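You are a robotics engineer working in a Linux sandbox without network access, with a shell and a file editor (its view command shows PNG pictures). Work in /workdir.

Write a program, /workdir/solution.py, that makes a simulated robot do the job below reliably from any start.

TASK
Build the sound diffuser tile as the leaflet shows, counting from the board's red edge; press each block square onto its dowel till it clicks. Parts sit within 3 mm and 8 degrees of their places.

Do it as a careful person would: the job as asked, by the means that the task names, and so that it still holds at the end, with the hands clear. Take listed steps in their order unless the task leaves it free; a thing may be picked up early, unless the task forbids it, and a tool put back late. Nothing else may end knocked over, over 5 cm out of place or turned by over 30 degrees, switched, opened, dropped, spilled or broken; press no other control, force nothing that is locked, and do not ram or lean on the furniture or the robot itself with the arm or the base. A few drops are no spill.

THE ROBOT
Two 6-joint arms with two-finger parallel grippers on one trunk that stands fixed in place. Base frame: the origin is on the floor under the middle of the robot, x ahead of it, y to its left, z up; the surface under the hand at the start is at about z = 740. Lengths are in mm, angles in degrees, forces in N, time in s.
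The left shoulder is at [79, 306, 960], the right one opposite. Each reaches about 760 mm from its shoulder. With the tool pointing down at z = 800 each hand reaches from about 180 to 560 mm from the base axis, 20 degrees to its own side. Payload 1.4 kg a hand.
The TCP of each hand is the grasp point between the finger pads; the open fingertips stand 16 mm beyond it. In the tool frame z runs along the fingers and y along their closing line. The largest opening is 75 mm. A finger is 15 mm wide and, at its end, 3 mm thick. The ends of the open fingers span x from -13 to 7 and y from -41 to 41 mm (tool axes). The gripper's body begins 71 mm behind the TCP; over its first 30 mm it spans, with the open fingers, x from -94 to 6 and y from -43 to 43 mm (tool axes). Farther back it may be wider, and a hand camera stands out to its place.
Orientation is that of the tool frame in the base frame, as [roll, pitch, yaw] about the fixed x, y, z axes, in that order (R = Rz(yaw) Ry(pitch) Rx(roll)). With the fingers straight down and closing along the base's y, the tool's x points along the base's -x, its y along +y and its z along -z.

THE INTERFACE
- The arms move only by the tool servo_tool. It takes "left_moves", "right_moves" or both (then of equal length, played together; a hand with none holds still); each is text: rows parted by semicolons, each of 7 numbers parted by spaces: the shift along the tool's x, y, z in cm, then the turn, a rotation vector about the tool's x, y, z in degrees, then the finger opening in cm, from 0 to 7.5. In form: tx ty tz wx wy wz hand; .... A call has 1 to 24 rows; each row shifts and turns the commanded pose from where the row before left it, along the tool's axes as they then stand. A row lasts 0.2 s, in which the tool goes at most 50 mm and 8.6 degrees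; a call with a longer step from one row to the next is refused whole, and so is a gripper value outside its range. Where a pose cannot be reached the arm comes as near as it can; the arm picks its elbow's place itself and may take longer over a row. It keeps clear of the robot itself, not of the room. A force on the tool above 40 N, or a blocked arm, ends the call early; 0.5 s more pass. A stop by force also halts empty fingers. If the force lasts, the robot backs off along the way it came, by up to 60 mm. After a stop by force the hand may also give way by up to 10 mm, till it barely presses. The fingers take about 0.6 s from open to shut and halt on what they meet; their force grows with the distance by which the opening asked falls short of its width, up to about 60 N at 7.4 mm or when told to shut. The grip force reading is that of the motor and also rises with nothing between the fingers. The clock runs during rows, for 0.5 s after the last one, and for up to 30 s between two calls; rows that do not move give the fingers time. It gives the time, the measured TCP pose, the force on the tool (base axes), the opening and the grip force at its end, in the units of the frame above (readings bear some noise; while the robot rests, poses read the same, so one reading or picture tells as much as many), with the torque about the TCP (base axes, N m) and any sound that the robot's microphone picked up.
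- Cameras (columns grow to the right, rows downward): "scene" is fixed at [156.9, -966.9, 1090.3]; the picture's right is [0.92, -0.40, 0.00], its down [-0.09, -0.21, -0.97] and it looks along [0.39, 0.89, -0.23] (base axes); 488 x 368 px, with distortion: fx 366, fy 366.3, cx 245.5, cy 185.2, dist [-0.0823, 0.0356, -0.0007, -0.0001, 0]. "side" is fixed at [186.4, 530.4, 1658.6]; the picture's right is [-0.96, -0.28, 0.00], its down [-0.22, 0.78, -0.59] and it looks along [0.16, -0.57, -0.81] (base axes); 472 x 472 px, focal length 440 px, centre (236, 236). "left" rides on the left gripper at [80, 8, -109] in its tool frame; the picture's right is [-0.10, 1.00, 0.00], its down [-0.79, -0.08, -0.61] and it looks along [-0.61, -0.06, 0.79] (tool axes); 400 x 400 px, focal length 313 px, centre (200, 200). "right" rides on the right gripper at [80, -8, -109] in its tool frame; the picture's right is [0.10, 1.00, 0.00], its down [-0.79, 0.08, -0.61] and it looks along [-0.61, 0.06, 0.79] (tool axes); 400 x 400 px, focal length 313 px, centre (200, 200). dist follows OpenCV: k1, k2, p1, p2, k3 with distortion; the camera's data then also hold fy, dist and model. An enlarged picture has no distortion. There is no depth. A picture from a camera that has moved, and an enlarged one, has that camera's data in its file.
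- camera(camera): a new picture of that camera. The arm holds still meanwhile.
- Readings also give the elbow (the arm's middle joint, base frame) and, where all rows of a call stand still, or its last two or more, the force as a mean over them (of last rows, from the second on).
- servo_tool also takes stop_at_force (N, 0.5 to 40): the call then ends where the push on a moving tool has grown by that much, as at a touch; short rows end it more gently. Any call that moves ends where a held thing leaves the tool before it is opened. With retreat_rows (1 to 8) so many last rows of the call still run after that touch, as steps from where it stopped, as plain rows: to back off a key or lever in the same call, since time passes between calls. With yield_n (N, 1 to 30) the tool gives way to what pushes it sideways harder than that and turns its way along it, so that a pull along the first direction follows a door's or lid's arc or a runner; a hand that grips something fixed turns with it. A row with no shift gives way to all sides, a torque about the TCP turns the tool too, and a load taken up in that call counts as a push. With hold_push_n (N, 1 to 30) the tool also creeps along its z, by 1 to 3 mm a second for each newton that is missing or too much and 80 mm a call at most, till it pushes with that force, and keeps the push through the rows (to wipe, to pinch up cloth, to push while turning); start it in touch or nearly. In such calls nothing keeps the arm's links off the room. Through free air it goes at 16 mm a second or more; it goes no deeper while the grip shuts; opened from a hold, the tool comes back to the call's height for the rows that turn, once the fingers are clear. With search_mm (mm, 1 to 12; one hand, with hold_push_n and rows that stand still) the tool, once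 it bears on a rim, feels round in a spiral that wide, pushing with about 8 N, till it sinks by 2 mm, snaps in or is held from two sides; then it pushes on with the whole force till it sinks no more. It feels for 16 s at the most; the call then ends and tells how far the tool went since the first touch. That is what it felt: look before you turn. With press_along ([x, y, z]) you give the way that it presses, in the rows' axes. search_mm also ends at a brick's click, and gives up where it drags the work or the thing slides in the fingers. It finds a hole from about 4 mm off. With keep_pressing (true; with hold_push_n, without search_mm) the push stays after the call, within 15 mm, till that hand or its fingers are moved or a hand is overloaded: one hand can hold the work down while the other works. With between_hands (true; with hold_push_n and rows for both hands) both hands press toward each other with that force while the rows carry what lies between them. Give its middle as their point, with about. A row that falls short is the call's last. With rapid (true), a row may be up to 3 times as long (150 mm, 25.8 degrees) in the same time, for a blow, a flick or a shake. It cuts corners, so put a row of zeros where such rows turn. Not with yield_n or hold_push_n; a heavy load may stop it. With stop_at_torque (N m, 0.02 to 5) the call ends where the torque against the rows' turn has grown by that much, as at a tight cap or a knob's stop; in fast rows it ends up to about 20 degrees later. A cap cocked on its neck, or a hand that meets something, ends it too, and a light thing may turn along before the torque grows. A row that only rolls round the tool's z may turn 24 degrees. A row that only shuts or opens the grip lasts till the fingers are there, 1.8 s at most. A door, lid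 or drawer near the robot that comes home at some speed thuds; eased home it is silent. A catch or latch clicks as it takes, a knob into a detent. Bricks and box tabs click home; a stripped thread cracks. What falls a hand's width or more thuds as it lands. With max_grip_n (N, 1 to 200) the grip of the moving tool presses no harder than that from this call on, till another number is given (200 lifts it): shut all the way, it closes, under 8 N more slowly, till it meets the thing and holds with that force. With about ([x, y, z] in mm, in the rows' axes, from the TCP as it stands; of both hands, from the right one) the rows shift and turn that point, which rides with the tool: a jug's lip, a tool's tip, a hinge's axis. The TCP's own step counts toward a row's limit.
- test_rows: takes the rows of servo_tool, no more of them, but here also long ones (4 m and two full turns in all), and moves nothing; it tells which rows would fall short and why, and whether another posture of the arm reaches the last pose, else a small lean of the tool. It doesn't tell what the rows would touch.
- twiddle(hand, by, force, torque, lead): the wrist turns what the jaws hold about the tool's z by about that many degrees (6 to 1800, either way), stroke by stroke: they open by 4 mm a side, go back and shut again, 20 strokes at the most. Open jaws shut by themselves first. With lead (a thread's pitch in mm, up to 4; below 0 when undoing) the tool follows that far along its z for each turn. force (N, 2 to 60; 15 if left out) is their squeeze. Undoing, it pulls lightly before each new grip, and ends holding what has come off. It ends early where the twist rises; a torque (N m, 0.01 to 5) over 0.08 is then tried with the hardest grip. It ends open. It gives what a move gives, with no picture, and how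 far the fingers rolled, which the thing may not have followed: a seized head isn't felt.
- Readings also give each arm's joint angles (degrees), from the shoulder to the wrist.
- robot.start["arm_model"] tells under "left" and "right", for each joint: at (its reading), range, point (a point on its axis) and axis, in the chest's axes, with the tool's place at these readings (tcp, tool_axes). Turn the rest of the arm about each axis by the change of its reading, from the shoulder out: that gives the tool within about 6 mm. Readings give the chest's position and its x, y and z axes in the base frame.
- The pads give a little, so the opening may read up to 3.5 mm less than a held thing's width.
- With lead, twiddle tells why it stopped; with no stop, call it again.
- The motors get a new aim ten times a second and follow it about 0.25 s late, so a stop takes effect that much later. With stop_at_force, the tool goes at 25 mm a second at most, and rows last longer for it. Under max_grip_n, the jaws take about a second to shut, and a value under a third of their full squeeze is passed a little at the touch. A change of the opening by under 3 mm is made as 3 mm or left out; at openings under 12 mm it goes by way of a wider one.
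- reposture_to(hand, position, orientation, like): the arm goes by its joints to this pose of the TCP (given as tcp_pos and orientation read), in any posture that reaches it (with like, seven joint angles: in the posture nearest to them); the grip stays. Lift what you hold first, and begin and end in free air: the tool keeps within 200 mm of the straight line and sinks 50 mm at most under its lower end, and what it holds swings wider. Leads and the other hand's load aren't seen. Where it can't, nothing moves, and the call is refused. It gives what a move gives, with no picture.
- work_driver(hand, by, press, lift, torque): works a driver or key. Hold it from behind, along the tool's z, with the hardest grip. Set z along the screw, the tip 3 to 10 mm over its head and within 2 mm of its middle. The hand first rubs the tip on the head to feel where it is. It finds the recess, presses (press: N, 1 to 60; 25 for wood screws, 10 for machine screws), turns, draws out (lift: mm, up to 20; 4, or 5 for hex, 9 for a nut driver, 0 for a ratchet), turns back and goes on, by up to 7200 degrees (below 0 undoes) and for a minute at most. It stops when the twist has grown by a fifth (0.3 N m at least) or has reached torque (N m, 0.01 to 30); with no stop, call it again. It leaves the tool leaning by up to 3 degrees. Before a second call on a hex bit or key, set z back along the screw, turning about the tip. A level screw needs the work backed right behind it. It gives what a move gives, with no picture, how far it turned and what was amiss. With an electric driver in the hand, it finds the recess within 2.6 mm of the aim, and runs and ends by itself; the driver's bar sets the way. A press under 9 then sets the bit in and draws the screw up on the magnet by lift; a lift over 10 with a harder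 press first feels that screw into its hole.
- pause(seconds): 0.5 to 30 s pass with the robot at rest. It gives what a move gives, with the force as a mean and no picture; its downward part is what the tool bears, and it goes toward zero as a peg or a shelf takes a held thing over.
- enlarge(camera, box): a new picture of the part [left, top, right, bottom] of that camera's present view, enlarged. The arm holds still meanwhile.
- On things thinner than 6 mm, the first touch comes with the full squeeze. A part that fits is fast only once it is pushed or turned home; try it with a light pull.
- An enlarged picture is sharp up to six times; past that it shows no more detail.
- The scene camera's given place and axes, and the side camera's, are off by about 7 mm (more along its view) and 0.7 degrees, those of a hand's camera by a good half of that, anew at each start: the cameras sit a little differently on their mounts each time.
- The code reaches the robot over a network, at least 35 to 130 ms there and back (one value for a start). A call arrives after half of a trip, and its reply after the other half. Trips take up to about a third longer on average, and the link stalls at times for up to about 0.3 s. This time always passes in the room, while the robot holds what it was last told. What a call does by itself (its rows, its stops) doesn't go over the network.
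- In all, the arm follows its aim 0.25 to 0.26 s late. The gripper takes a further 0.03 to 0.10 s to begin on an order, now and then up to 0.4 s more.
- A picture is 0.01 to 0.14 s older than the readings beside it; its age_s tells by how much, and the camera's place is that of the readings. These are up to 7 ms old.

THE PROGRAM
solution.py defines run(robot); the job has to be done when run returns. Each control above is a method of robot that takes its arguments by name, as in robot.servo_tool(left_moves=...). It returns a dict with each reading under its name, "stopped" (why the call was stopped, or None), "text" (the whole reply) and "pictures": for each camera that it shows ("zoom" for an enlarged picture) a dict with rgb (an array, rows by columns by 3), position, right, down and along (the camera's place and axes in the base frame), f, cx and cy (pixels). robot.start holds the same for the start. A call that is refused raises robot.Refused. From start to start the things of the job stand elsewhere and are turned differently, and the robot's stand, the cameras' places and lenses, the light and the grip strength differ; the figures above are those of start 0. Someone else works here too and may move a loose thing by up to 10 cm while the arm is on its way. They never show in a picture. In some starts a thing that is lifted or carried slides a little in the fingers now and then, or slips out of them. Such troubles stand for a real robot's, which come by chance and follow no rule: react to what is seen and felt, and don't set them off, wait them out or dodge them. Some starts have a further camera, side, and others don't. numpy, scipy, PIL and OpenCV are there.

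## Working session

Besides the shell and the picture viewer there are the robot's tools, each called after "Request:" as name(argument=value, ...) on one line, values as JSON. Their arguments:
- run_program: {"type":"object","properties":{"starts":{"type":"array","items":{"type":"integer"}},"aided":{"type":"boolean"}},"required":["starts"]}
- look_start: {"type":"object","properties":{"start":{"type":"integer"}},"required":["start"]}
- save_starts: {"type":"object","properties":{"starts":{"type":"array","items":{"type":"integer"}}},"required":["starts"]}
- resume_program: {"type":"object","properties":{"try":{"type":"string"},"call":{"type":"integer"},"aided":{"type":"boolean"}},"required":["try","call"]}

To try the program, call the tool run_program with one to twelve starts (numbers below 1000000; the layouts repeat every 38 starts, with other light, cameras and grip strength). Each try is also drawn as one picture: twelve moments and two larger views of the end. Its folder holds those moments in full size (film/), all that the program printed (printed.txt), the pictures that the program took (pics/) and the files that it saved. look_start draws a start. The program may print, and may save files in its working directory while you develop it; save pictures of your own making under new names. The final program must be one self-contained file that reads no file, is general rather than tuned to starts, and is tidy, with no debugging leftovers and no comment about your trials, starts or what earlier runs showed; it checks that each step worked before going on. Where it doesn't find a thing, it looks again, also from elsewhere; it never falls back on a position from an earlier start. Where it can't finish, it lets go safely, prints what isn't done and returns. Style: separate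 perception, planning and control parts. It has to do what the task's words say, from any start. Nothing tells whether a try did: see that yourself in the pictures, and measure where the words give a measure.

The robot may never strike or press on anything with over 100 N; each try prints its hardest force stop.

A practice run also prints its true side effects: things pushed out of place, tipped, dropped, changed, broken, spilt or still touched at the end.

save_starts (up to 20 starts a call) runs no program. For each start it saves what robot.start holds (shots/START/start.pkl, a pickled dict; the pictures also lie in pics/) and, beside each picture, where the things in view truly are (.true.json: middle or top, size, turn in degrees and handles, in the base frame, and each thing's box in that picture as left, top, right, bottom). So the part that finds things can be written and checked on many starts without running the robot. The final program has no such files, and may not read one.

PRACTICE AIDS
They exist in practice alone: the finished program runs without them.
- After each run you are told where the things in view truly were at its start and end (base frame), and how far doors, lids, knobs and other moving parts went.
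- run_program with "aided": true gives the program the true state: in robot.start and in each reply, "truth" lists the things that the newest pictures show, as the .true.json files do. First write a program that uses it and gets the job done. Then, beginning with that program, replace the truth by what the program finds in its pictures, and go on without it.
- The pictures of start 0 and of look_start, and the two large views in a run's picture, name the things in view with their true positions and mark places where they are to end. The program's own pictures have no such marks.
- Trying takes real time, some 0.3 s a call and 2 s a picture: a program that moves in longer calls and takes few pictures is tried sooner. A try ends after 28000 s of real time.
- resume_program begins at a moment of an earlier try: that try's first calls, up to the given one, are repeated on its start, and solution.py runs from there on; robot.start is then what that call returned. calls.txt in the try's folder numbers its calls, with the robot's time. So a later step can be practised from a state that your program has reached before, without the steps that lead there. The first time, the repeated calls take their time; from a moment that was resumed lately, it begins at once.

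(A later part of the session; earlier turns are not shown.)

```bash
        self.view, self.owner, self.point = view, owner[keep], marks.point[keep]
        self.pixel, self.normal, self.along = pixel[keep], normal[keep], along[keep]
        self.colour, self.form = marks.colour[keep], marks.form[keep]
        self.found, self.weight = self.pixel, np.zeros(len(self.pixel))

    def search(self, reach):
        """Find each point's edge within reach pixels along its normal."""
        flank = int(self.FLANK / self.STEP)
        count = int(np.ceil(reach.max() / self.STEP)) + flank
        offsets = self.STEP * np.arange(-count, count + 1)
        line = self.pixel[:, None] + offsets[:, None] * self.normal[:, None]
        profile = np.mean([cv2.remap(self.view.rgb, np.float32(line + share * self.along[:, None]),
                                     None, cv2.INTER_LINEAR, borderMode=cv2.BORDER_REPLICATE)
                           for share in np.linspace(-1, 1, 7)], axis=0)
        profile = cv2.GaussianBlur(profile, (7, 1), 1.1)
        light = profile.mean(axis=2)
        level = cv2.blur(light, (13, 1)) + 25
        signal = np.dstack([light, 2 * (profile[..., :2] - profile[..., 1:])])
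        step = np.linalg.norm(np.gradient(signal, self.STEP, axis=1), axis=2) / level
        groove = (np.minimum(np.roll(light, 3, 1), np.roll(light, -3, 1)) - light) / level
        ridge = (np.roll(light, 3, 1) + np.roll(light, -3, 1) - 2 * light) / level
        strength = np.where((self.form == THIN_LINE)[:, None], ridge, step)
        index = np.clip(np.rint(line), 0, self.view.size - 1).astype(int)
        own = self.view.colours[index[..., 1], index[..., 0], self.colour[:, None]]
        within, beyond = np.roll(own, flank, 1), np.roll(own, -flank, 1)
        fits = within * np.where(self.contrast[:, None], 1 - 0.7 * beyond, 0.5 + 0.5 * beyond)
        before, after = np.roll(strength, 1, 1), np.roll(strength, -1, 1)
        peak = (strength >= before) & (strength > after) & (strength > 0.012)
        peak &= (abs(offsets) <= reach[:, None]) & ((self.form != THIN_LINE)[:, None] | (groove > 0))
        quality = peak * fits * abs(strength) / (abs(strength) + 0.05)
        best = np.argmax(quality * np.exp(-0.7 * (offsets / reach[:, None]) ** 2), axis=1)
        pick = np.arange(len(best)), best
        curve = np.minimum(before[pick] - 2 * strength[pick] + after[pick], -1e-9)
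        fine = np.clip(0.5 * (before[pick] - after[pick]) / curve, -0.5, 0.5)
        self.found = self.pixel + (offsets[best] + self.STEP * fine)[:, None] * self.normal
        self.weight = np.where(quality[pick] > 0.08, quality[pick], 0.0)

    def misses(self):
        return np.sum((self.found - self.view.project(self.point)) * self.normal, axis=1)

    def sensitivity(self):
        """Rows: pixels along the normal per motion of the point's body in the base frame."""
        seen = self.view.to_camera(self.point)
        slope = np.c_[self.normal, -np.sum(self.normal * seen[:, :2], axis=1) / seen[:, 2]]
        slope = slope * (self.view.focal / seen[:, 2:]) @ self.view.camera[:3, :3].T
        return np.c_[slope, np.cross(self.point, slope)]


class Sighting(namedtuple("Sighting", "area colour marks edges")):
    """What a picture says of a body: the pixels where it should show, the share of them in
    its colour, the edge points in view and the share of them that lie on an edge."""

    @property
    def good(self):
        return self.marks >= 8 and self.colour > 0.7 and self.edges > 0.55

    @property
    def bad(self):
        return (self.area > 150 and self.colour < 0.6) or (self.marks >= 12 and self.edges < 0.4)


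UNSEEN = Sighting(0, 0.0, 0, 0.0)


class Scene:
    """The things and both arms' errors, estimated together by an iterated Kalman filter."""
    SLOTS = 22
    EDGE_NOISE = 0.7  # pixels

    def __init__(self, start):
        self.arms = {side: ArmModel(side, start) for side in SIDES}
        self.bodies = []
        self.board = self.leaflet = None
        self.covariance = np.diag(np.r_[ArmModel.PRIOR, ArmModel.PRIOR,
                                        np.zeros(6 * self.SLOTS)] ** 2)

    @property
    def blocks(self):
        return [body for body in self.bodies if isinstance(body, Block)]

    @staticmethod
    def _index(thing):
        if isinstance(thing, ArmModel):
            return np.arange(24) + (0 if thing.side == "left" else 24)
        return np.arange(6) + 48 + 6 * thing.slot

    def add(self, body):
        body.slot = min(set(range(self.SLOTS)) - {other.slot for other in self.bodies})
        self.bodies.append(body)

    def remove(self, body):
        self._fade(self._index(body), 0.0)
        self.bodies.remove(body)

    def assign(self, body, carrier, local):
        """Give the body a new carrier and pose, unrelated to the old ones."""
        body.carrier, body.local = carrier, local
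        self._fade(self._index(body), 0.0)

    def _fade(self, index, share):
        self.covariance[index] *= share
        self.covariance[:, index] *= share

    def doubt(self, body, deviations):
        """Allow for a motion of the body, given along and about its own axes."""
        index = self._index(body)
        self.covariance[index, index] += deviations ** 2

    def doubt_slide(self, body, mm, degrees):
        """Allow for the body's having slid and turned on a level surface."""
        index = self._index(body)
        axes = np.kron(np.eye(2), body.pose()[:3, :3].T) * spread([mm, mm, 0], [0, 0, degrees])
        self.covariance[np.ix_(index, index)] += axes @ axes.T

    def _renew_play(self, view):
        """The joints' play changes from one picture to the next."""
        index, kept = self._index(view.arm)[ArmModel.PLAY], 0.5
        self._fade(index, kept)
        view.arm.errors[ArmModel.PLAY] *= kept
        self.covariance[index, index] += (1 - kept ** 2) * ArmModel.PRIOR[ArmModel.PLAY] ** 2

    def snapshot(self):
        return (self.covariance.copy(), [(arm, arm.errors.copy()) for arm in self.arms.values()],
                [(body, body.local) for body in self.bodies])

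    def restore(self, snapshot):
        covariance, arms, bodies = snapshot
        self.covariance, self.bodies = covariance.copy(), [body for body, _ in bodies]
        for arm, errors in arms:
            arm.errors = errors.copy()
        for body, local in bodies:
            body.local = local

    def present(self, view):
        """The bodies that may show in the view."""
        bodies = []
        for body in self.bodies:
            if body.carrier is view.arm or not isinstance(body.carrier, ArmModel):
                corners = transform(body.pose(view.tool), box_corners(body.size))
                pixels = view.project(corners)
                if (np.all(pixels.max(axis=0) > 0) and np.all(pixels.min(axis=0) < view.size)
                        and view.to_camera(corners)[:, 2].max() > 30):
                    bodies.append(body)
        return bodies

    def _rows(self, view, bodies, match):
        """How each matched edge point moves in the picture with each number of the state."""
        slopes = match.sensitivity()
        tool, camera = view.arm.error_motions(view.joints)
        rows = np.zeros((len(slopes), len(self.covariance)))
        rows[:, self._index(view.arm)] = -slopes @ camera
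        for owner in np.unique(match.owner):
            own = np.flatnonzero(match.owner == owner)
            carrier = view.arm
            if owner >= 0:
                body, carrier = bodies[owner], bodies[owner].carrier
                rows[np.ix_(own, self._index(body))] = slopes[own] @ adjoint(body.pose(view.tool))
            if carrier is not None:
                motions = tool if carrier is view.arm else adjoint(carrier.pose())
                rows[np.ix_(own, self._index(carrier))] += slopes[own] @ motions
        return rows

    def _apply(self, snapshot, change):
        _, arms, bodies = snapshot
        for arm, errors in arms:
            arm.errors = errors + change[self._index(arm)]
        for body, local in bodies:
            body.local = local @ from_step(change[self._index(body)])

    def fit(self, view, ignore=(), fingers=False):
        """Bring the state into line with the edges in the view; returns each body's sighting."""
        self._renew_play(view)
        view.place()
        prior, covariance = self.snapshot(), self.covariance
        bodies = self.present(view)
        fitted = [body for body in bodies if body not in ignore]
        if not fitted and not fingers:
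            return self._sightings(view, bodies, None)
        change, identity = np.zeros(len(covariance)), np.eye(len(covariance))
        gain, limit = identity, 14.0
        for _ in range(6):
            match = EdgeMatch(view, bodies, fitted, fingers)
            if not len(match.point):
                break
            rows = self._rows(view, bodies, match)
            reach = np.clip(3 * np.sqrt(np.sum(rows @ covariance * rows, axis=1) + 1), 2, limit)
            match.search(reach)
            misses = match.misses() + rows @ change
            for scale in (0.5, 0.3, 0.2):
                weight = match.weight / (1 + ((misses - rows @ change) / (scale * reach)) ** 2) ** 2
                weighted = rows.T * weight / self.EDGE_NOISE ** 2
                gain = identity + covariance @ (weighted @ rows)
                change = np.linalg.solve(gain, covariance @ (weighted @ misses))
            self._apply(prior, change)
            view.place()
            match.weight[abs(misses - rows @ change) > 1.0] = 0
            if limit <= 2:
                break
            limit = max(2.0, 0.55 * reach.max())
        covariance = np.linalg.solve(gain, covariance)
        self.covariance = (covariance + covariance.T) / 2
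        return self._sightings(view, bodies, match)

    @staticmethod
    def _sightings(view, bodies, match):
        stride = 3
        labels = np.where(view.free[::stride, ::stride], render(view, bodies, stride), -1)
        colours = view.colours[::stride, ::stride]
        sightings = {}
        for index, body in enumerate(bodies):
            own = colours[labels == index][:, list(body.own_colours)].sum(axis=1)
            hits = match.weight[match.owner == index] > 0 if match else []
            share = 1.0 if not body.own_colours else float(own.mean()) if len(own) else 0.0
            sightings[body] = Sighting(len(own) * stride ** 2, share, len(hits),
                                       float(np.mean(hits)) if len(hits) else 0.0)
        return sightings

    def observe(self, view, fingers=False):
        """Fit the view; things that don't match get a wider search and are else left out."""
        for block in self.blocks:
            if block.carrier is None:
                self.doubt_slide(block, 0.15, 0.3)
        before = self.snapshot()
        sightings = self.fit(view, fingers=fingers)
        odd = [body for body, sighting in sightings.items()
               if sighting.bad or (sighting.marks >= 16 and not sighting.good)]
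        if not odd:
            return sightings
        self.restore(before)
        for body in odd:
            self._widen(body)
        wider = self.fit(view, fingers=fingers)
        failed = [body for body in odd if not wider.get(body, UNSEEN).good]
        if not failed:
            return wider
        self.restore(before)
        for body in set(odd) - set(failed):
            self._widen(body)
        final = self.fit(view, ignore=failed, fingers=fingers)
        return {**final, **{body: sightings[body] for body in failed}}

    def _widen(self, body):
        if isinstance(body.carrier, ArmModel):
            self.doubt(body, spread(4.0, 6.0))
        elif body.carrier is None:
            self.doubt_slide(body, 5.0, 8.0 if isinstance(body, Block) else 2.0)
        else:
            self.doubt_slide(body, 0.5, 2.0)


E
cat > src/2_find.py <<'E'
WORK_ORIGIN, WORK_SPAN = np.array([120.0, -620.0]), np.array([800.0, 1240.0])


def flatten_level(view, image, height, scale):
    """The image as it lies on a level plane over the work area: rows along y, columns along x."""
    shape = (int(WORK_SPAN[1] / scale), int(WORK_SPAN[0] / scale))
    return view.flatten(image, np.r_[WORK_ORIGIN, height], (scale, 0, 0), (0, scale, 0), shape)


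def turned_grid(radius, scale, yaw):
    """The coordinates of a square template's pixels in axes turned by yaw."""
    ticks = scale * np.arange(-int(radius / scale), int(radius / scale) + 1)
    x, y = np.meshgrid(ticks, ticks)
    return x * np.cos(yaw) + y * np.sin(yaw), y * np.cos(yaw) - x * np.sin(yaw)


def correlate(image, template):
    return cv2.filter2D(image, -1, template.astype(np.float32), borderType=cv2.BORDER_CONSTANT)


def best_spot(score, scale):
    _, value, _, spot = cv2.minMaxLoc(score)
    return value, scale * np.array(spot, float)


def find_board(views):
    """The board's pose, from its wooden square and red edge, or None."""
    scale, half = 4.0, BOARD_SIZE[0] / 2
    total = 0
    for view in views:
        wood = view.colours[..., BEIGE] + view.colours[..., RED]
        layers = np.dstack([wood, view.colours[..., RED], view.colours[..., PALE],
                            np.ones_like(wood)]) * view.free[..., None]
        total = total + flatten_level(view, layers, TABLE_Z + BOARD_SIZE[2], scale)
    wood, red, pale = (total[..., i] / np.maximum(total[..., 3], 1) for i in range(3))
    best = (0.45, None)
    for yaw in np.radians(np.arange(0, 360, 4)):
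        x, y = turned_grid(160, scale, yaw)
        edge = np.maximum(abs(x), abs(y))
        square, rim = edge < half, (edge >= half) & (edge < half + 12)
        strip = square & (y > half - RED_WIDTH)
        score = (correlate(wood - pale, 0.7 * square / square.sum())
                 - correlate(wood, 0.3 * rim / rim.sum()) + correlate(red, 0.4 * strip / strip.sum()))
        value, spot = best_spot(score, scale)
        if value > best[0]:
            middle = np.r_[WORK_ORIGIN + spot, TABLE_Z + BOARD_SIZE[2] / 2]
            best = (value, make_pose(middle, rot_z(yaw)))
    return best[1]


def find_leaflet(views, board):
    """The pose of the leaflet behind the board, from the outline of its plan, or None."""
    scale, half, shape = 2.5, BOARD_SIZE[0] / 2, (64, 360)
    x, y = (values / PLAN_SCALE for values in turned_grid(66, scale, 0.0))
    edge = np.maximum(abs(x), abs(y))
    strip = (edge < half) & (y > half - RED_WIDTH)
    templates = (strip, (edge < half) & (edge > 2 * PITCH) & ~strip,
                 (edge > half + 4) & (edge < half + 18) & (y < half))
    layers = [np.dstack([view.colours[..., [RED, BEIGE, PALE]], np.ones(view.free.shape)])
              * view.free[..., None] for view in views]
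    best = (0.55, None)
    for gap, yaw in itertools.product(np.arange(90, 240, 6), np.radians([-10, 0, 10])):
        axes = rot_z(yaw - np.pi / 2) @ rot_x(np.pi / 2 - LEAFLET_LEAN)
        origin = np.r_[board.local[:2, 3] + (gap, 0), TABLE_Z] - axes[:, 0] * scale * shape[1] / 2
        total = sum(view.flatten(layer, origin, scale * axes[:, 0], scale * axes[:, 1], shape)
                    for view, layer in zip(views, layers))
        score = sum(correlate(total[..., i] / np.maximum(total[..., 3], 2), part / part.sum())
                    for i, part in enumerate(templates)) / 3
        value, spot = best_spot(score, scale)
        if value > best[0]:
            middle = origin + axes @ np.r_[spot - PLAN_MIDDLE, -LEAFLET_SIZE[2] / 2]
            best = (value, make_pose(middle, axes))
    return best[1]


def colours_at(scene, views, points, surface):
    """The mean colour shares at points of a body, over the views that show them, or None."""
    seen = []
    for view in views:
        others = [body for body in scene.present(view) if body is not surface]
        pixels = view.project(points)
        _, depth = cast(view, others, pixels)
        clear = view.shows(pixels) & (depth > view.to_camera(points)[:, 2])
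        seen.append(view.at(view.colours, pixels[clear]))
    seen = np.concatenate(seen)
    return seen.mean(axis=0) if len(seen) >= len(points) else None


def find_dowels(scene, views):
    """The cells of the board that have a dowel, or None if some cell wasn't seen."""
    dowels = []
    for cell in CELLS:
        points = transform(scene.board.local, [cell_point(cell, z) for z in (4, 6, 8)])
        shares = colours_at(scene, views, points, scene.board)
        if shares is None:
            return None
        if shares[DOWEL] + shares[ORANGE] > 0.4:
            dowels.append(cell)
    return dowels


def read_plan(scene, views):
    """The kind of block that the leaflet shows on each dowel, or None if it isn't plain."""
    patch = np.array(list(itertools.product((-10, 0, 10), (-10, 0, 10), (0,))))
    plan = {}
    for cell in scene.board.dowels:
        points = scene.leaflet.plan_points(cell_point(cell) + patch)
        shares = colours_at(scene, views, points, scene.leaflet)
        if shares is None:
            return None
        votes = shares[[BEIGE, ORANGE, PURPLE, GREY]] + (0, 0, 0, shares[PALE])
        if votes.max() < 0.55:
            return None
        plan[cell] = COLOURS[int(np.argmax(votes))]
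    return plan


def block_guesses(scene, views, kind, lying=False):
    """Poses on the table, best first, at which a block would explain left-over pixels."""
    scale, colour, length = 2.0, COLOURS.index(kind), BLOCK_HEIGHTS[kind]
    height, long_side = (BLOCK_WIDTH, length) if lying else (length, BLOCK_WIDTH)
    votes = seen = 0
    for view in views:
        bodies = scene.present(view)
        labels = cv2.resize(render(view, bodies).astype(np.float32), tuple(map(int, view.size)),
                            interpolation=cv2.INTER_NEAREST).astype(int)
        hiding = [isinstance(body, Block) or body is scene.leaflet or body.colour == colour
                  for body in bodies]
        explained = np.zeros(labels.shape)
        for index, body in enumerate(bodies):
            own = view.colours[..., list(body.own_colours)].sum(axis=2) if body.own_colours else 1
            explained += hiding[index] * (labels == index) * own
        unknown = view.free * (1 - explained)
        top = flatten_level(view, np.dstack([view.colours[..., colour] * unknown, unknown]),
                            TABLE_Z + height, scale)
        other = unknown * (1 - view.colours[..., colour])
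        below = np.maximum(*(flatten_level(view, other, TABLE_Z + share * height, scale)
                             for share in (0.15, 0.55)))
        votes, seen = votes + top[..., 0] * (1 - 0.7 * below), seen + top[..., 1]
    footprint = (votes / np.maximum(seen, 1)).astype(np.float32)
    yaws = np.radians(np.arange(0, 180 if lying else 90, 10))
    scores = []
    for yaw in yaws:
        x, y = turned_grid(long_side / 2 + 22, scale, yaw)
        edge = np.maximum(abs(x) - long_side / 2, abs(y) - BLOCK_WIDTH / 2)
        face, rim = edge < -1, (edge > 1) & (edge < 8)
        scores.append(correlate(footprint, face / face.sum() - rim / rim.sum()))
    score, turn = np.max(scores, axis=0), np.argmax(scores, axis=0)
    guesses = []
    while len(guesses) < 8:
        _, value, _, spot = cv2.minMaxLoc(score)
        if value < 0.3:
            break
        rotation = rot_z(yaws[turn[spot[::-1]]]) @ rot_y(np.pi / 2 if lying else 0.0)
        guesses.append(make_pose(np.r_[WORK_ORIGIN + scale * np.array(spot), TABLE_Z + height / 2],
                                 rotation))
        cv2.circle(score, spot, int(30 / scale), 0, -1)
    return guesses


def try_block(scene, views, block):
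    """Fit a supposed block to the views; returns how well it matches, 0 to 1. Nothing else
    in the scene changes."""
    before, cameras = scene.snapshot(), [(view.tool, view.camera) for view in views]
    scene.add(block)
    scene.doubt_slide(block, 3.0, 6.0)
    top = transform(block.local, (0, 0, block.size[2] / 2))
    showing = [view for view in views if view.shows(view.project(top))]
    showing.sort(key=lambda view: np.linalg.norm((view.camera[:3, 3] - top) * (1, 1, 0.3)))
    sightings = [scene.fit(view).get(block, UNSEEN) for view in showing[:3]]
    scene.restore(before)
    for view, poses in zip(views, cameras):
        view.tool, view.camera = poses
    marks = sum(sighting.marks for sighting in sightings)
    return sum(s.marks * s.colour * s.edges for s in sightings) / marks if marks >= 12 else 0.0


def find_blocks(scene, views, wanted):
    """Add to the scene the standing blocks seen in the views, up to the wanted numbers."""
    for kind in reversed(BLOCK_HEIGHTS):
        missing = wanted[kind] - sum(block.kind == kind for block in scene.blocks)
        for guess in block_guesses(scene, views, kind) if missing > 0 else ():
            block = Block(kind, guess)
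            quality = try_block(scene, views, block)
            log("guess", kind, guess[:2, 3], block.local[:2, 3], round(quality, 2))  # DEV
            if quality > 0.55:
                scene.add(block)
                scene.doubt_slide(block, 2.0, 3.0)
                missing -= 1
                if not missing:
                    break


E
cat > dev/build.py <<'E'
import glob,sys,re
src=''.join(open(f).read() for f in sorted(glob.glob('/workdir/src/[0-8]*.py')))
if 'final' in sys.argv:
    src=''.join(l for l in src.splitlines(True) if not l.rstrip().endswith('# DEV'))
else:
    src='import os\nos.environ["OPENBLAS_NUM_THREADS"]="1"\n'+src+open('/workdir/src/9_dev.py').read()
open('/workdir/solution.py','w').write(src.rstrip()+'\n')
E
cat > src/9_dev.py <<'E'


import pickle, time
np.set_printoptions(precision=1, suppress=True, linewidth=200)
cv2.setNumThreads(1)
def log(*a): print(*a, flush=True)
def overlay(scene, view, scale=1):
    im=cv2.resize(view.rgb[...,::-1].astype(np.uint8),None,fx=scale,fy=scale,interpolation=cv2.INTER_CUBIC)
    b=scene.present(view)
    m=EdgeMatch(view,b,b,view.opening>70) if b else None
    if m and len(m.point):
        m.search(np.full(len(m.point),2.))
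        for p,ok in zip(m.pixel,(m.weight>0)&(abs(m.misses())<1)):
            cv2.circle(im,tuple(np.rint(((p+.5)*scale-.5)*16).astype(int).tolist()),16,(0,255,0) if ok else (255,0,255),-1,cv2.LINE_AA,4)
    return im
E
cat > dev/t1.py <<'E'
import sys; sys.path.insert(0,'/workdir')
from solution import *
ims=[]
for s in map(int,sys.argv[1:]):
    D=pickle.load(open(f'runs/006_start{s}/log.pkl','rb')); st=pickle.load(open(f'shots/{s}/start.pkl','rb'))
    sc=Scene(st); views=[]; t0=time.time(); done=set()
    for e in sorted(D['log'],key=lambda e:e['tag']!='cal'):
        v=View(sc.arms[e['h']],e['pic'],75.)
        if sc.board is None:
            sc.board=Board(find_board([v])); sc.add(sc.board); sc.doubt_slide(sc.board,40,8)
        S=sc.fit(v,fingers=True)
        if e['h'] not in done or not S.get(sc.board,UNSEEN).good: print(e['h'],e['tag'],S.get(sc.board))
        done.add(e['h']); views.append(View(sc.arms[e['h']],e['pic'],75.))
    print(s,'board',sc.board.local[:3,3],D['truth'][0]['centre'],time.time()-t0,[a.errors[12:15] for a in sc.arms.values()])
    p=find_leaflet(views,sc.board); print(p[:3,3],time.time()-t0)
    sc.leaflet=Leaflet(p); sc.add(sc.leaflet); sc.doubt_slide(sc.leaflet,10,5); sc.doubt(sc.leaflet,spread(3,.3))
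    for v in views: sc.fit(v)
    sc.board.dowels=find_dowels(sc,views); plan=read_plan(sc,views); print(''.join(plan.get(c,'-')[0] for c in CELLS),sc.leaflet.local[:3,3],time.time()-t0)
    find_blocks(sc,views,Counter(plan.values())); print(time.time()-t0)
    for v in views: sc.observe(v)
    for b in sc.blocks:
        t=min(D['truth'],key=lambda t:np.linalg.norm(t['centre']-b.local[:3,3])); print(b,t['name'],(b.local[:2,3]-sc.board.local[:2,3])-(np.array(t['centre'][:2])-D['truth'][0]['centre'][:2]),round((np.degrees(np.arctan2(b.local[1,0],b.local[0,0]))-t['yaw']+45)%90-45,1))
    ims+=[overlay(sc,v,1.5) for v in (views[1],views[13],views[-1])]
    pickle.dump((sc,views),open(f'/tmp/sc{s}.pkl','wb'))
cv2.imwrite('view/a.png',np.vstack([np.hstack(ims[i:i+3]) for i in range(0,len(ims),3)]))
E
python3 dev/build.py && python3 dev/t1.py 0
```

```text
left cal Sighting(area=30150, colour=0.8814200758934021, marks=450, edges=0.8133333333333334)
right cal Sighting(area=40356, colour=0.807159423828125, marks=441, edges=0.9342403628117913)
0 board [ 492.3 -148.8  750. ] [497.0, -151.0, 756.0] 3.9632961750030518 [array([-1.6,  1.2,  6.3]), array([-2.5,  0.4,  8.6])]
[ 726.5 -133.8  871.5] 7.451998472213745
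pbgobgopo-pbgobg [ 722.3 -135.   873. ] 8.624924898147583
guess grey [ 570. -366.] [ 571.3 -368.1] 0.89
guess grey [514.  48.] [514.8  48.2] 0.86
guess grey [348.  58.] [349.   57.7] 0.75
guess grey [ 388. -430.] [ 384.2 -432.1] 0.67
guess purple [582.  28.] [581.7  33.7] 0.56
guess purple [512. 140.] [512.  142.4] 0.81
guess purple [ 450. -370.] [ 450.1 -369.5] 0.74
guess orange [346. -52.] [339.6 -50.1] 0.3
guess orange [430.  34.] [427.1  37.7] 0.57
guess orange [ 492. -290.] [ 491.7 -292.1] 0.72
guess orange [ 756. -420.] [ 759.  -420.8] 0.57
guess beige [ 366. -322.] [ 363.6 -320.8] 0.94
guess beige [ 352. -188.] [ 349.1 -187.5] 0.97
guess beige [ 432. -292.] [ 428.7 -290.6] 0.88
guess beige [476. 602.] [475.5 602.1] 0.21
guess beige [604. 130.] [602.3 131.4] 0.0
guess beige [276. 150.] [274.6 151.2] 0.21
guess beige [474. 556.] [474.1 556. ] 0.18
guess beige [268.  86.] [267.1  86.1] 0.12
16.200408935546875
grey block grey block [1.4 0.8] 1.3
grey block grey block [-0.9  0.9] -0.1
grey block grey block [-1.1 -0. ] 0.4
grey block grey block [1.9 0.8] -1.3
purple block purple block [-0.7  1. ] 0.4
purple block purple block [-0.5  1.3] -0.3
purple block purple block [0.8 0.6] -0.2
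orange block orange block [-0.3 -0.2] -0.5
orange block orange block [0.3 0.8] -0.2
orange block orange block [0.3 2.6] -3.1
beige block beige block [ 0.5 -0.8] 0.3
beige block beige block [ 0.  -0.6] 0.0
beige block beige block [ 0.6 -0. ] 0.3
```

View /workdir/view/a.png

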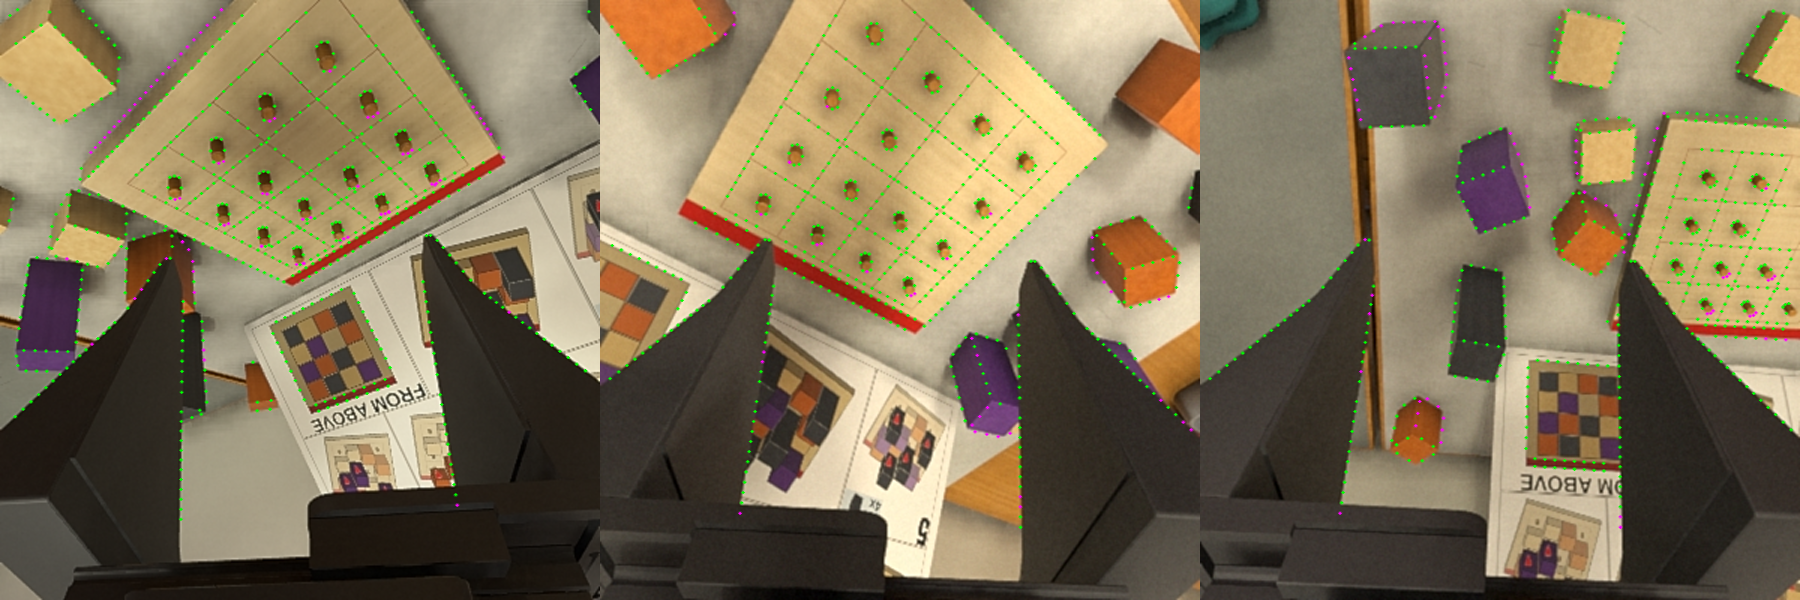

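```bash
cd /workdir; ls; ls src dev; wc -l src/*; cat src/0_base.py
```

```text
dev
pics
runs
shots
solution.py
src
start0
view
dev:
__pycache__
build.py
cal0.pkl
cal1.py
cal2.py
cal3.py
feat.py
fing.py
fit0.py
kin.py
lay.py
leaf.py
mont.py
plat.py
show1.py
summ.py
t1.py
tile.py

src:
0_base.py
1_view.py
2_find.py
9_dev.py
  238 src/0_base.py
  551 src/1_view.py
  193 src/2_find.py
   15 src/9_dev.py
  997 total
"""Build the sound diffuser tile: read the leaflet, then press every block onto its dowel.

The parts, in order: geometry, robot model, perception, planning, control, the job.
Lengths are in mm, angles in radians unless a name or a comment says degrees.
"""
import itertools
from collections import Counter, namedtuple

import cv2
import numpy as np
from scipy.spatial.transform import Rotation

TABLE_Z = 740.0
BLOCK_WIDTH = 38.0
BLOCK_HEIGHTS = {"beige": 30.0, "orange": 55.0, "purple": 80.0, "grey": 105.0}  # leaflet's order
BOARD_SIZE = (200.0, 200.0, 20.0)  # the red edge lies at the board's +y
RED_WIDTH = 13.4
PITCH = 40.0
DOWEL_RADIUS, DOWEL_HEIGHT = 4.0, 12.0
CELLS = list(itertools.product(range(4), range(4)))  # (row from the red edge, column)
LEAFLET_SIZE = (420.0, 297.0, 4.0)
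LEAFLET_LEAN = np.radians(30.0)
PLAN_MIDDLE, PLAN_SCALE = (127.5, -85.5), 0.52  # the leaflet's view "from above"


# ======================================================================================
# Geometry
# ======================================================================================

def rot_x(angle):
    c, s = np.cos(angle), np.sin(angle)
    return np.array([[1.0, 0, 0], [0, c, -s], [0, s, c]])


def rot_y(angle):
    c, s = np.cos(angle), np.sin(angle)
    return np.array([[c, 0, s], [0, 1.0, 0], [-s, 0, c]])


def rot_z(angle):
    c, s = np.cos(angle), np.sin(angle)
    return np.array([[c, -s, 0], [s, c, 0], [0, 0, 1.0]])


def make_pose(position=(0, 0, 0), rotation=None):
    pose = np.eye(4)
    pose[:3, 3] = position
    if rotation is not None:
        pose[:3, :3] = rotation
    return pose


def inverse(pose):
    back = pose[:3, :3].T
    return make_pose(-back @ pose[:3, 3], back)


def from_step(step):
    """The pose given by a shift and a rotation vector."""
    return make_pose(step[:3], cv2.Rodrigues(np.array(step[3:6], float))[0])


def to_step(pose):
    return np.r_[pose[:3, 3], Rotation.from_matrix(pose[:3, :3]).as_rotvec()]


def shifted(pose, shift):
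    return make_pose(pose[:3, 3] + shift, pose[:3, :3])


def raised(pose, height):
    return shifted(pose, (0, 0, height))


def transform(pose, points):
    return np.asarray(points, float) @ pose[:3, :3].T + pose[:3, 3]


def adjoint(pose):
    """Carries a small motion given in the pose's own axes over to the base frame."""
    result = np.zeros((6, 6))
    result[:3, :3] = result[3:, 3:] = pose[:3, :3]
    result[:3, 3:] = np.cross(pose[:3, 3], pose[:3, :3].T).T
    return result


def unit(vectors):
    return vectors / np.maximum(np.linalg.norm(vectors, axis=-1, keepdims=True), 1e-9)


def spread(mm, degrees):
    """Standard deviations of a pose, each given as one number or per axis."""
    return np.r_[np.broadcast_to(mm, 3), np.radians(np.broadcast_to(degrees, 3))]


def box_corners(size):
    return np.array(list(itertools.product((-0.5, 0.5), repeat=3))) * size


def cell_point(cell, height=0.0):
    """The middle of a cell, so high over the board's top, in the board's axes."""
    row, column = cell
    return np.array([(column - 1.5) * PITCH, (1.5 - row) * PITCH, BOARD_SIZE[2] / 2 + height])


# ======================================================================================
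# Robot model
# ======================================================================================

SIDES = {"left": 1.0, "right": -1.0}
TOOL_DOWN = np.diag([-1.0, 1.0, -1.0])
# Joint angles count from the posture with the upper arm upright and the tool straight down.
JOINT_LOW = np.radians([-148, -88, -88, -178, -88, -118])
JOINT_HIGH = np.radians([148, 118, 85, -2, 88, 118])
JOINT_STIFFNESS = np.array([80.0, 80.0, 80.0, 10.0, 10.0, 10.0]) * 1000  # N mm per radian
UPPER_ARM, FOREARM, WRIST_DROP = 264.0, (245.0, 0.0, 60.0), 74.0
WRIST_IN_TOOL = np.array([-44.0, 0.0, -166.3])
LEAST_BEND = np.radians(13.0)
FULL_OPENING = 75.0
FINGER_FRONT = 6.5
# A finger's cross sections in the tool frame: z, rear x, inner and outer y beyond the pad.
FINGER_SECTIONS = np.array([(16.0, -6.5, 0.0, 2.5), (-10.5, -28.0, 0.7, 7.3),
                            (-36.0, -54.0, 2.4, 17.9), (-52.0, -94.0, 4.0, 24.5),
                            (-72.0, -94.0, 4.0, 24.5)])


def finger_corners(sign, opening, section):
    z, rear, inner, outer = section
    return np.array([(x, sign * (opening / 2 + y), z) for x, y in
                     ((FINGER_FRONT, inner), (FINGER_FRONT, outer), (rear, outer), (rear, inner))])


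def tool_rotation(yaw, tilt):
    """Fingers leaning by tilt toward the direction yaw; the closing line stays level."""
    return rot_z(yaw) @ rot_y(-tilt) @ TOOL_DOWN


def read_tool_pose(reply, side):
    rotation = Rotation.from_euler("xyz", reply[side + "_orientation"], degrees=True)
    return make_pose(reply[side + "_tcp_pos"], rotation.as_matrix())


def read_camera_pose(picture):
    u, _, v = np.linalg.svd(np.array([picture["right"], picture["down"], picture["along"]]).T)
    return make_pose(picture["position"], u @ v)


class ArmModel:
    """An arm's kinematics, and the errors between its readings and where it truly is.

    The errors are joint offsets, the place of the arm's foot, the camera's seat on the
    tool and the play of the joints, six numbers each. The scene's filter estimates them.
    """
    OFFSETS, FOOT, SEAT, PLAY = (slice(i, i + 6) for i in range(0, 24, 6))
    PRIOR = np.r_[np.radians([0.7, 0.8, 0.8, 3, 3, 3]), spread([12, 6, 4], 0.7), spread(4.5, 0.35),
                  np.radians([0.06, 0.08, 0.1, 0.17, 0.17, 0.13])]

    def __init__(self, side, start):
        self.side, self.sign = side, SIDES[side]
        self.foot = make_pose((60.0, 300.0 * self.sign, round(start["chest position"][2])))
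        self.mount = (inverse(read_tool_pose(start, side))
                      @ read_camera_pose(start["pictures"][side]))
        self.errors = np.zeros(24)
        self.neutral = None

    def links(self, joints):
        """The frames of the six joints and of the tool."""
        steps = (((0, 0, 0), rot_z(joints[0])), ((20, 0, 0), rot_y(joints[1])),
                 ((0, 0, UPPER_ARM), rot_y(joints[2])), (FOREARM, rot_y(joints[3])),
                 ((0, 0, -WRIST_DROP), rot_x(joints[4])), ((0, 0, 0), rot_z(joints[5])),
                 (WRIST_IN_TOOL, TOOL_DOWN))
        frames = [self.foot]
        for position, rotation in steps:
            frames.append(frames[-1] @ make_pose(position, rotation))
        return frames[1:]

    def solve(self, pose):
        """The joint angles at which the readings give this pose, or the nearest ones."""
        wrist = transform(pose, WRIST_IN_TOOL) - self.foot[:3, 3]
        swing = np.arctan2(wrist[1], wrist[0])
        m = rot_z(-swing) @ pose[:3, :3] @ TOOL_DOWN
        pitch = np.arctan2(m[0, 2], m[2, 2])
        out = np.hypot(wrist[0], wrist[1]) - 20 + WRIST_DROP * np.sin(pitch)
        up = wrist[2] + WRIST_DROP * np.cos(pitch)
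        fore = np.hypot(FOREARM[0], FOREARM[2])
        cosine = (out ** 2 + up ** 2 - UPPER_ARM ** 2 - fore ** 2) / (2 * UPPER_ARM * fore)
        bend = np.arccos(min(1.0, max(-1.0, cosine)))
        shoulder = np.arctan2(out, up) - np.arctan2(fore * np.sin(bend),
                                                    UPPER_ARM + fore * np.cos(bend))
        elbow = bend - np.arctan2(FOREARM[0], FOREARM[2])
        return np.array([swing, shoulder, elbow, pitch - shoulder - elbow,
                         np.arcsin(min(1.0, max(-1.0, -m[1, 2]))), np.arctan2(m[1, 0], m[1, 1])])

    @staticmethod
    def reserve(joints):
        """How far the posture is from the joints' ends and from full stretch, in degrees."""
        stretch = joints[2] + np.arctan2(FOREARM[0], FOREARM[2]) - LEAST_BEND
        return np.degrees(min(np.min(joints - JOINT_LOW), np.min(JOINT_HIGH - joints), stretch))

    def _foot_error(self):
        return self.foot @ from_step(self.errors[self.FOOT]) @ inverse(self.foot)

    def true_links(self, joints):
        error = self._foot_error()
        return [error @ frame for frame in
                self.links(joints + self.errors[self.OFFSETS] + self.errors[self.PLAY])]

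    def true_tool(self, joints):
        return self.true_links(joints)[-1]

    def true_mount(self):
        return from_step(self.errors[self.SEAT]) @ self.mount

    def joints_for(self, true_pose):
        """The joint readings at which the tool truly has this pose."""
        joints = self.solve(inverse(self._foot_error()) @ true_pose)
        return joints - self.errors[self.OFFSETS] - self.errors[self.PLAY]

    def joint_motions(self, joints):
        """Columns: the motion of the tool, in the base frame, per radian of each joint."""
        frames = self.true_links(joints)
        axes = np.array([frame[:3, axis] for frame, axis in zip(frames, (2, 1, 1, 1, 0, 2))])
        return np.c_[np.cross([frame[:3, 3] for frame in frames[:6]], axes), axes].T

    def error_motions(self, joints):
        """How the tool and the camera move with each of the errors."""
        by_joint = self.joint_motions(joints)
        tool = np.c_[by_joint, adjoint(self.foot), np.zeros((6, 6)), by_joint]
        camera = tool.copy()
        camera[:, self.SEAT] = adjoint(self.true_tool(joints))
        return tool, camera

    def lead(self, joints, point, force):
        """How far the soft joints' aims must lead for the tool to exert a force at a point."""
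        wrench = np.r_[force, np.cross(point, force)]
        return wrench @ self.joint_motions(joints) / JOINT_STIFFNESS
```

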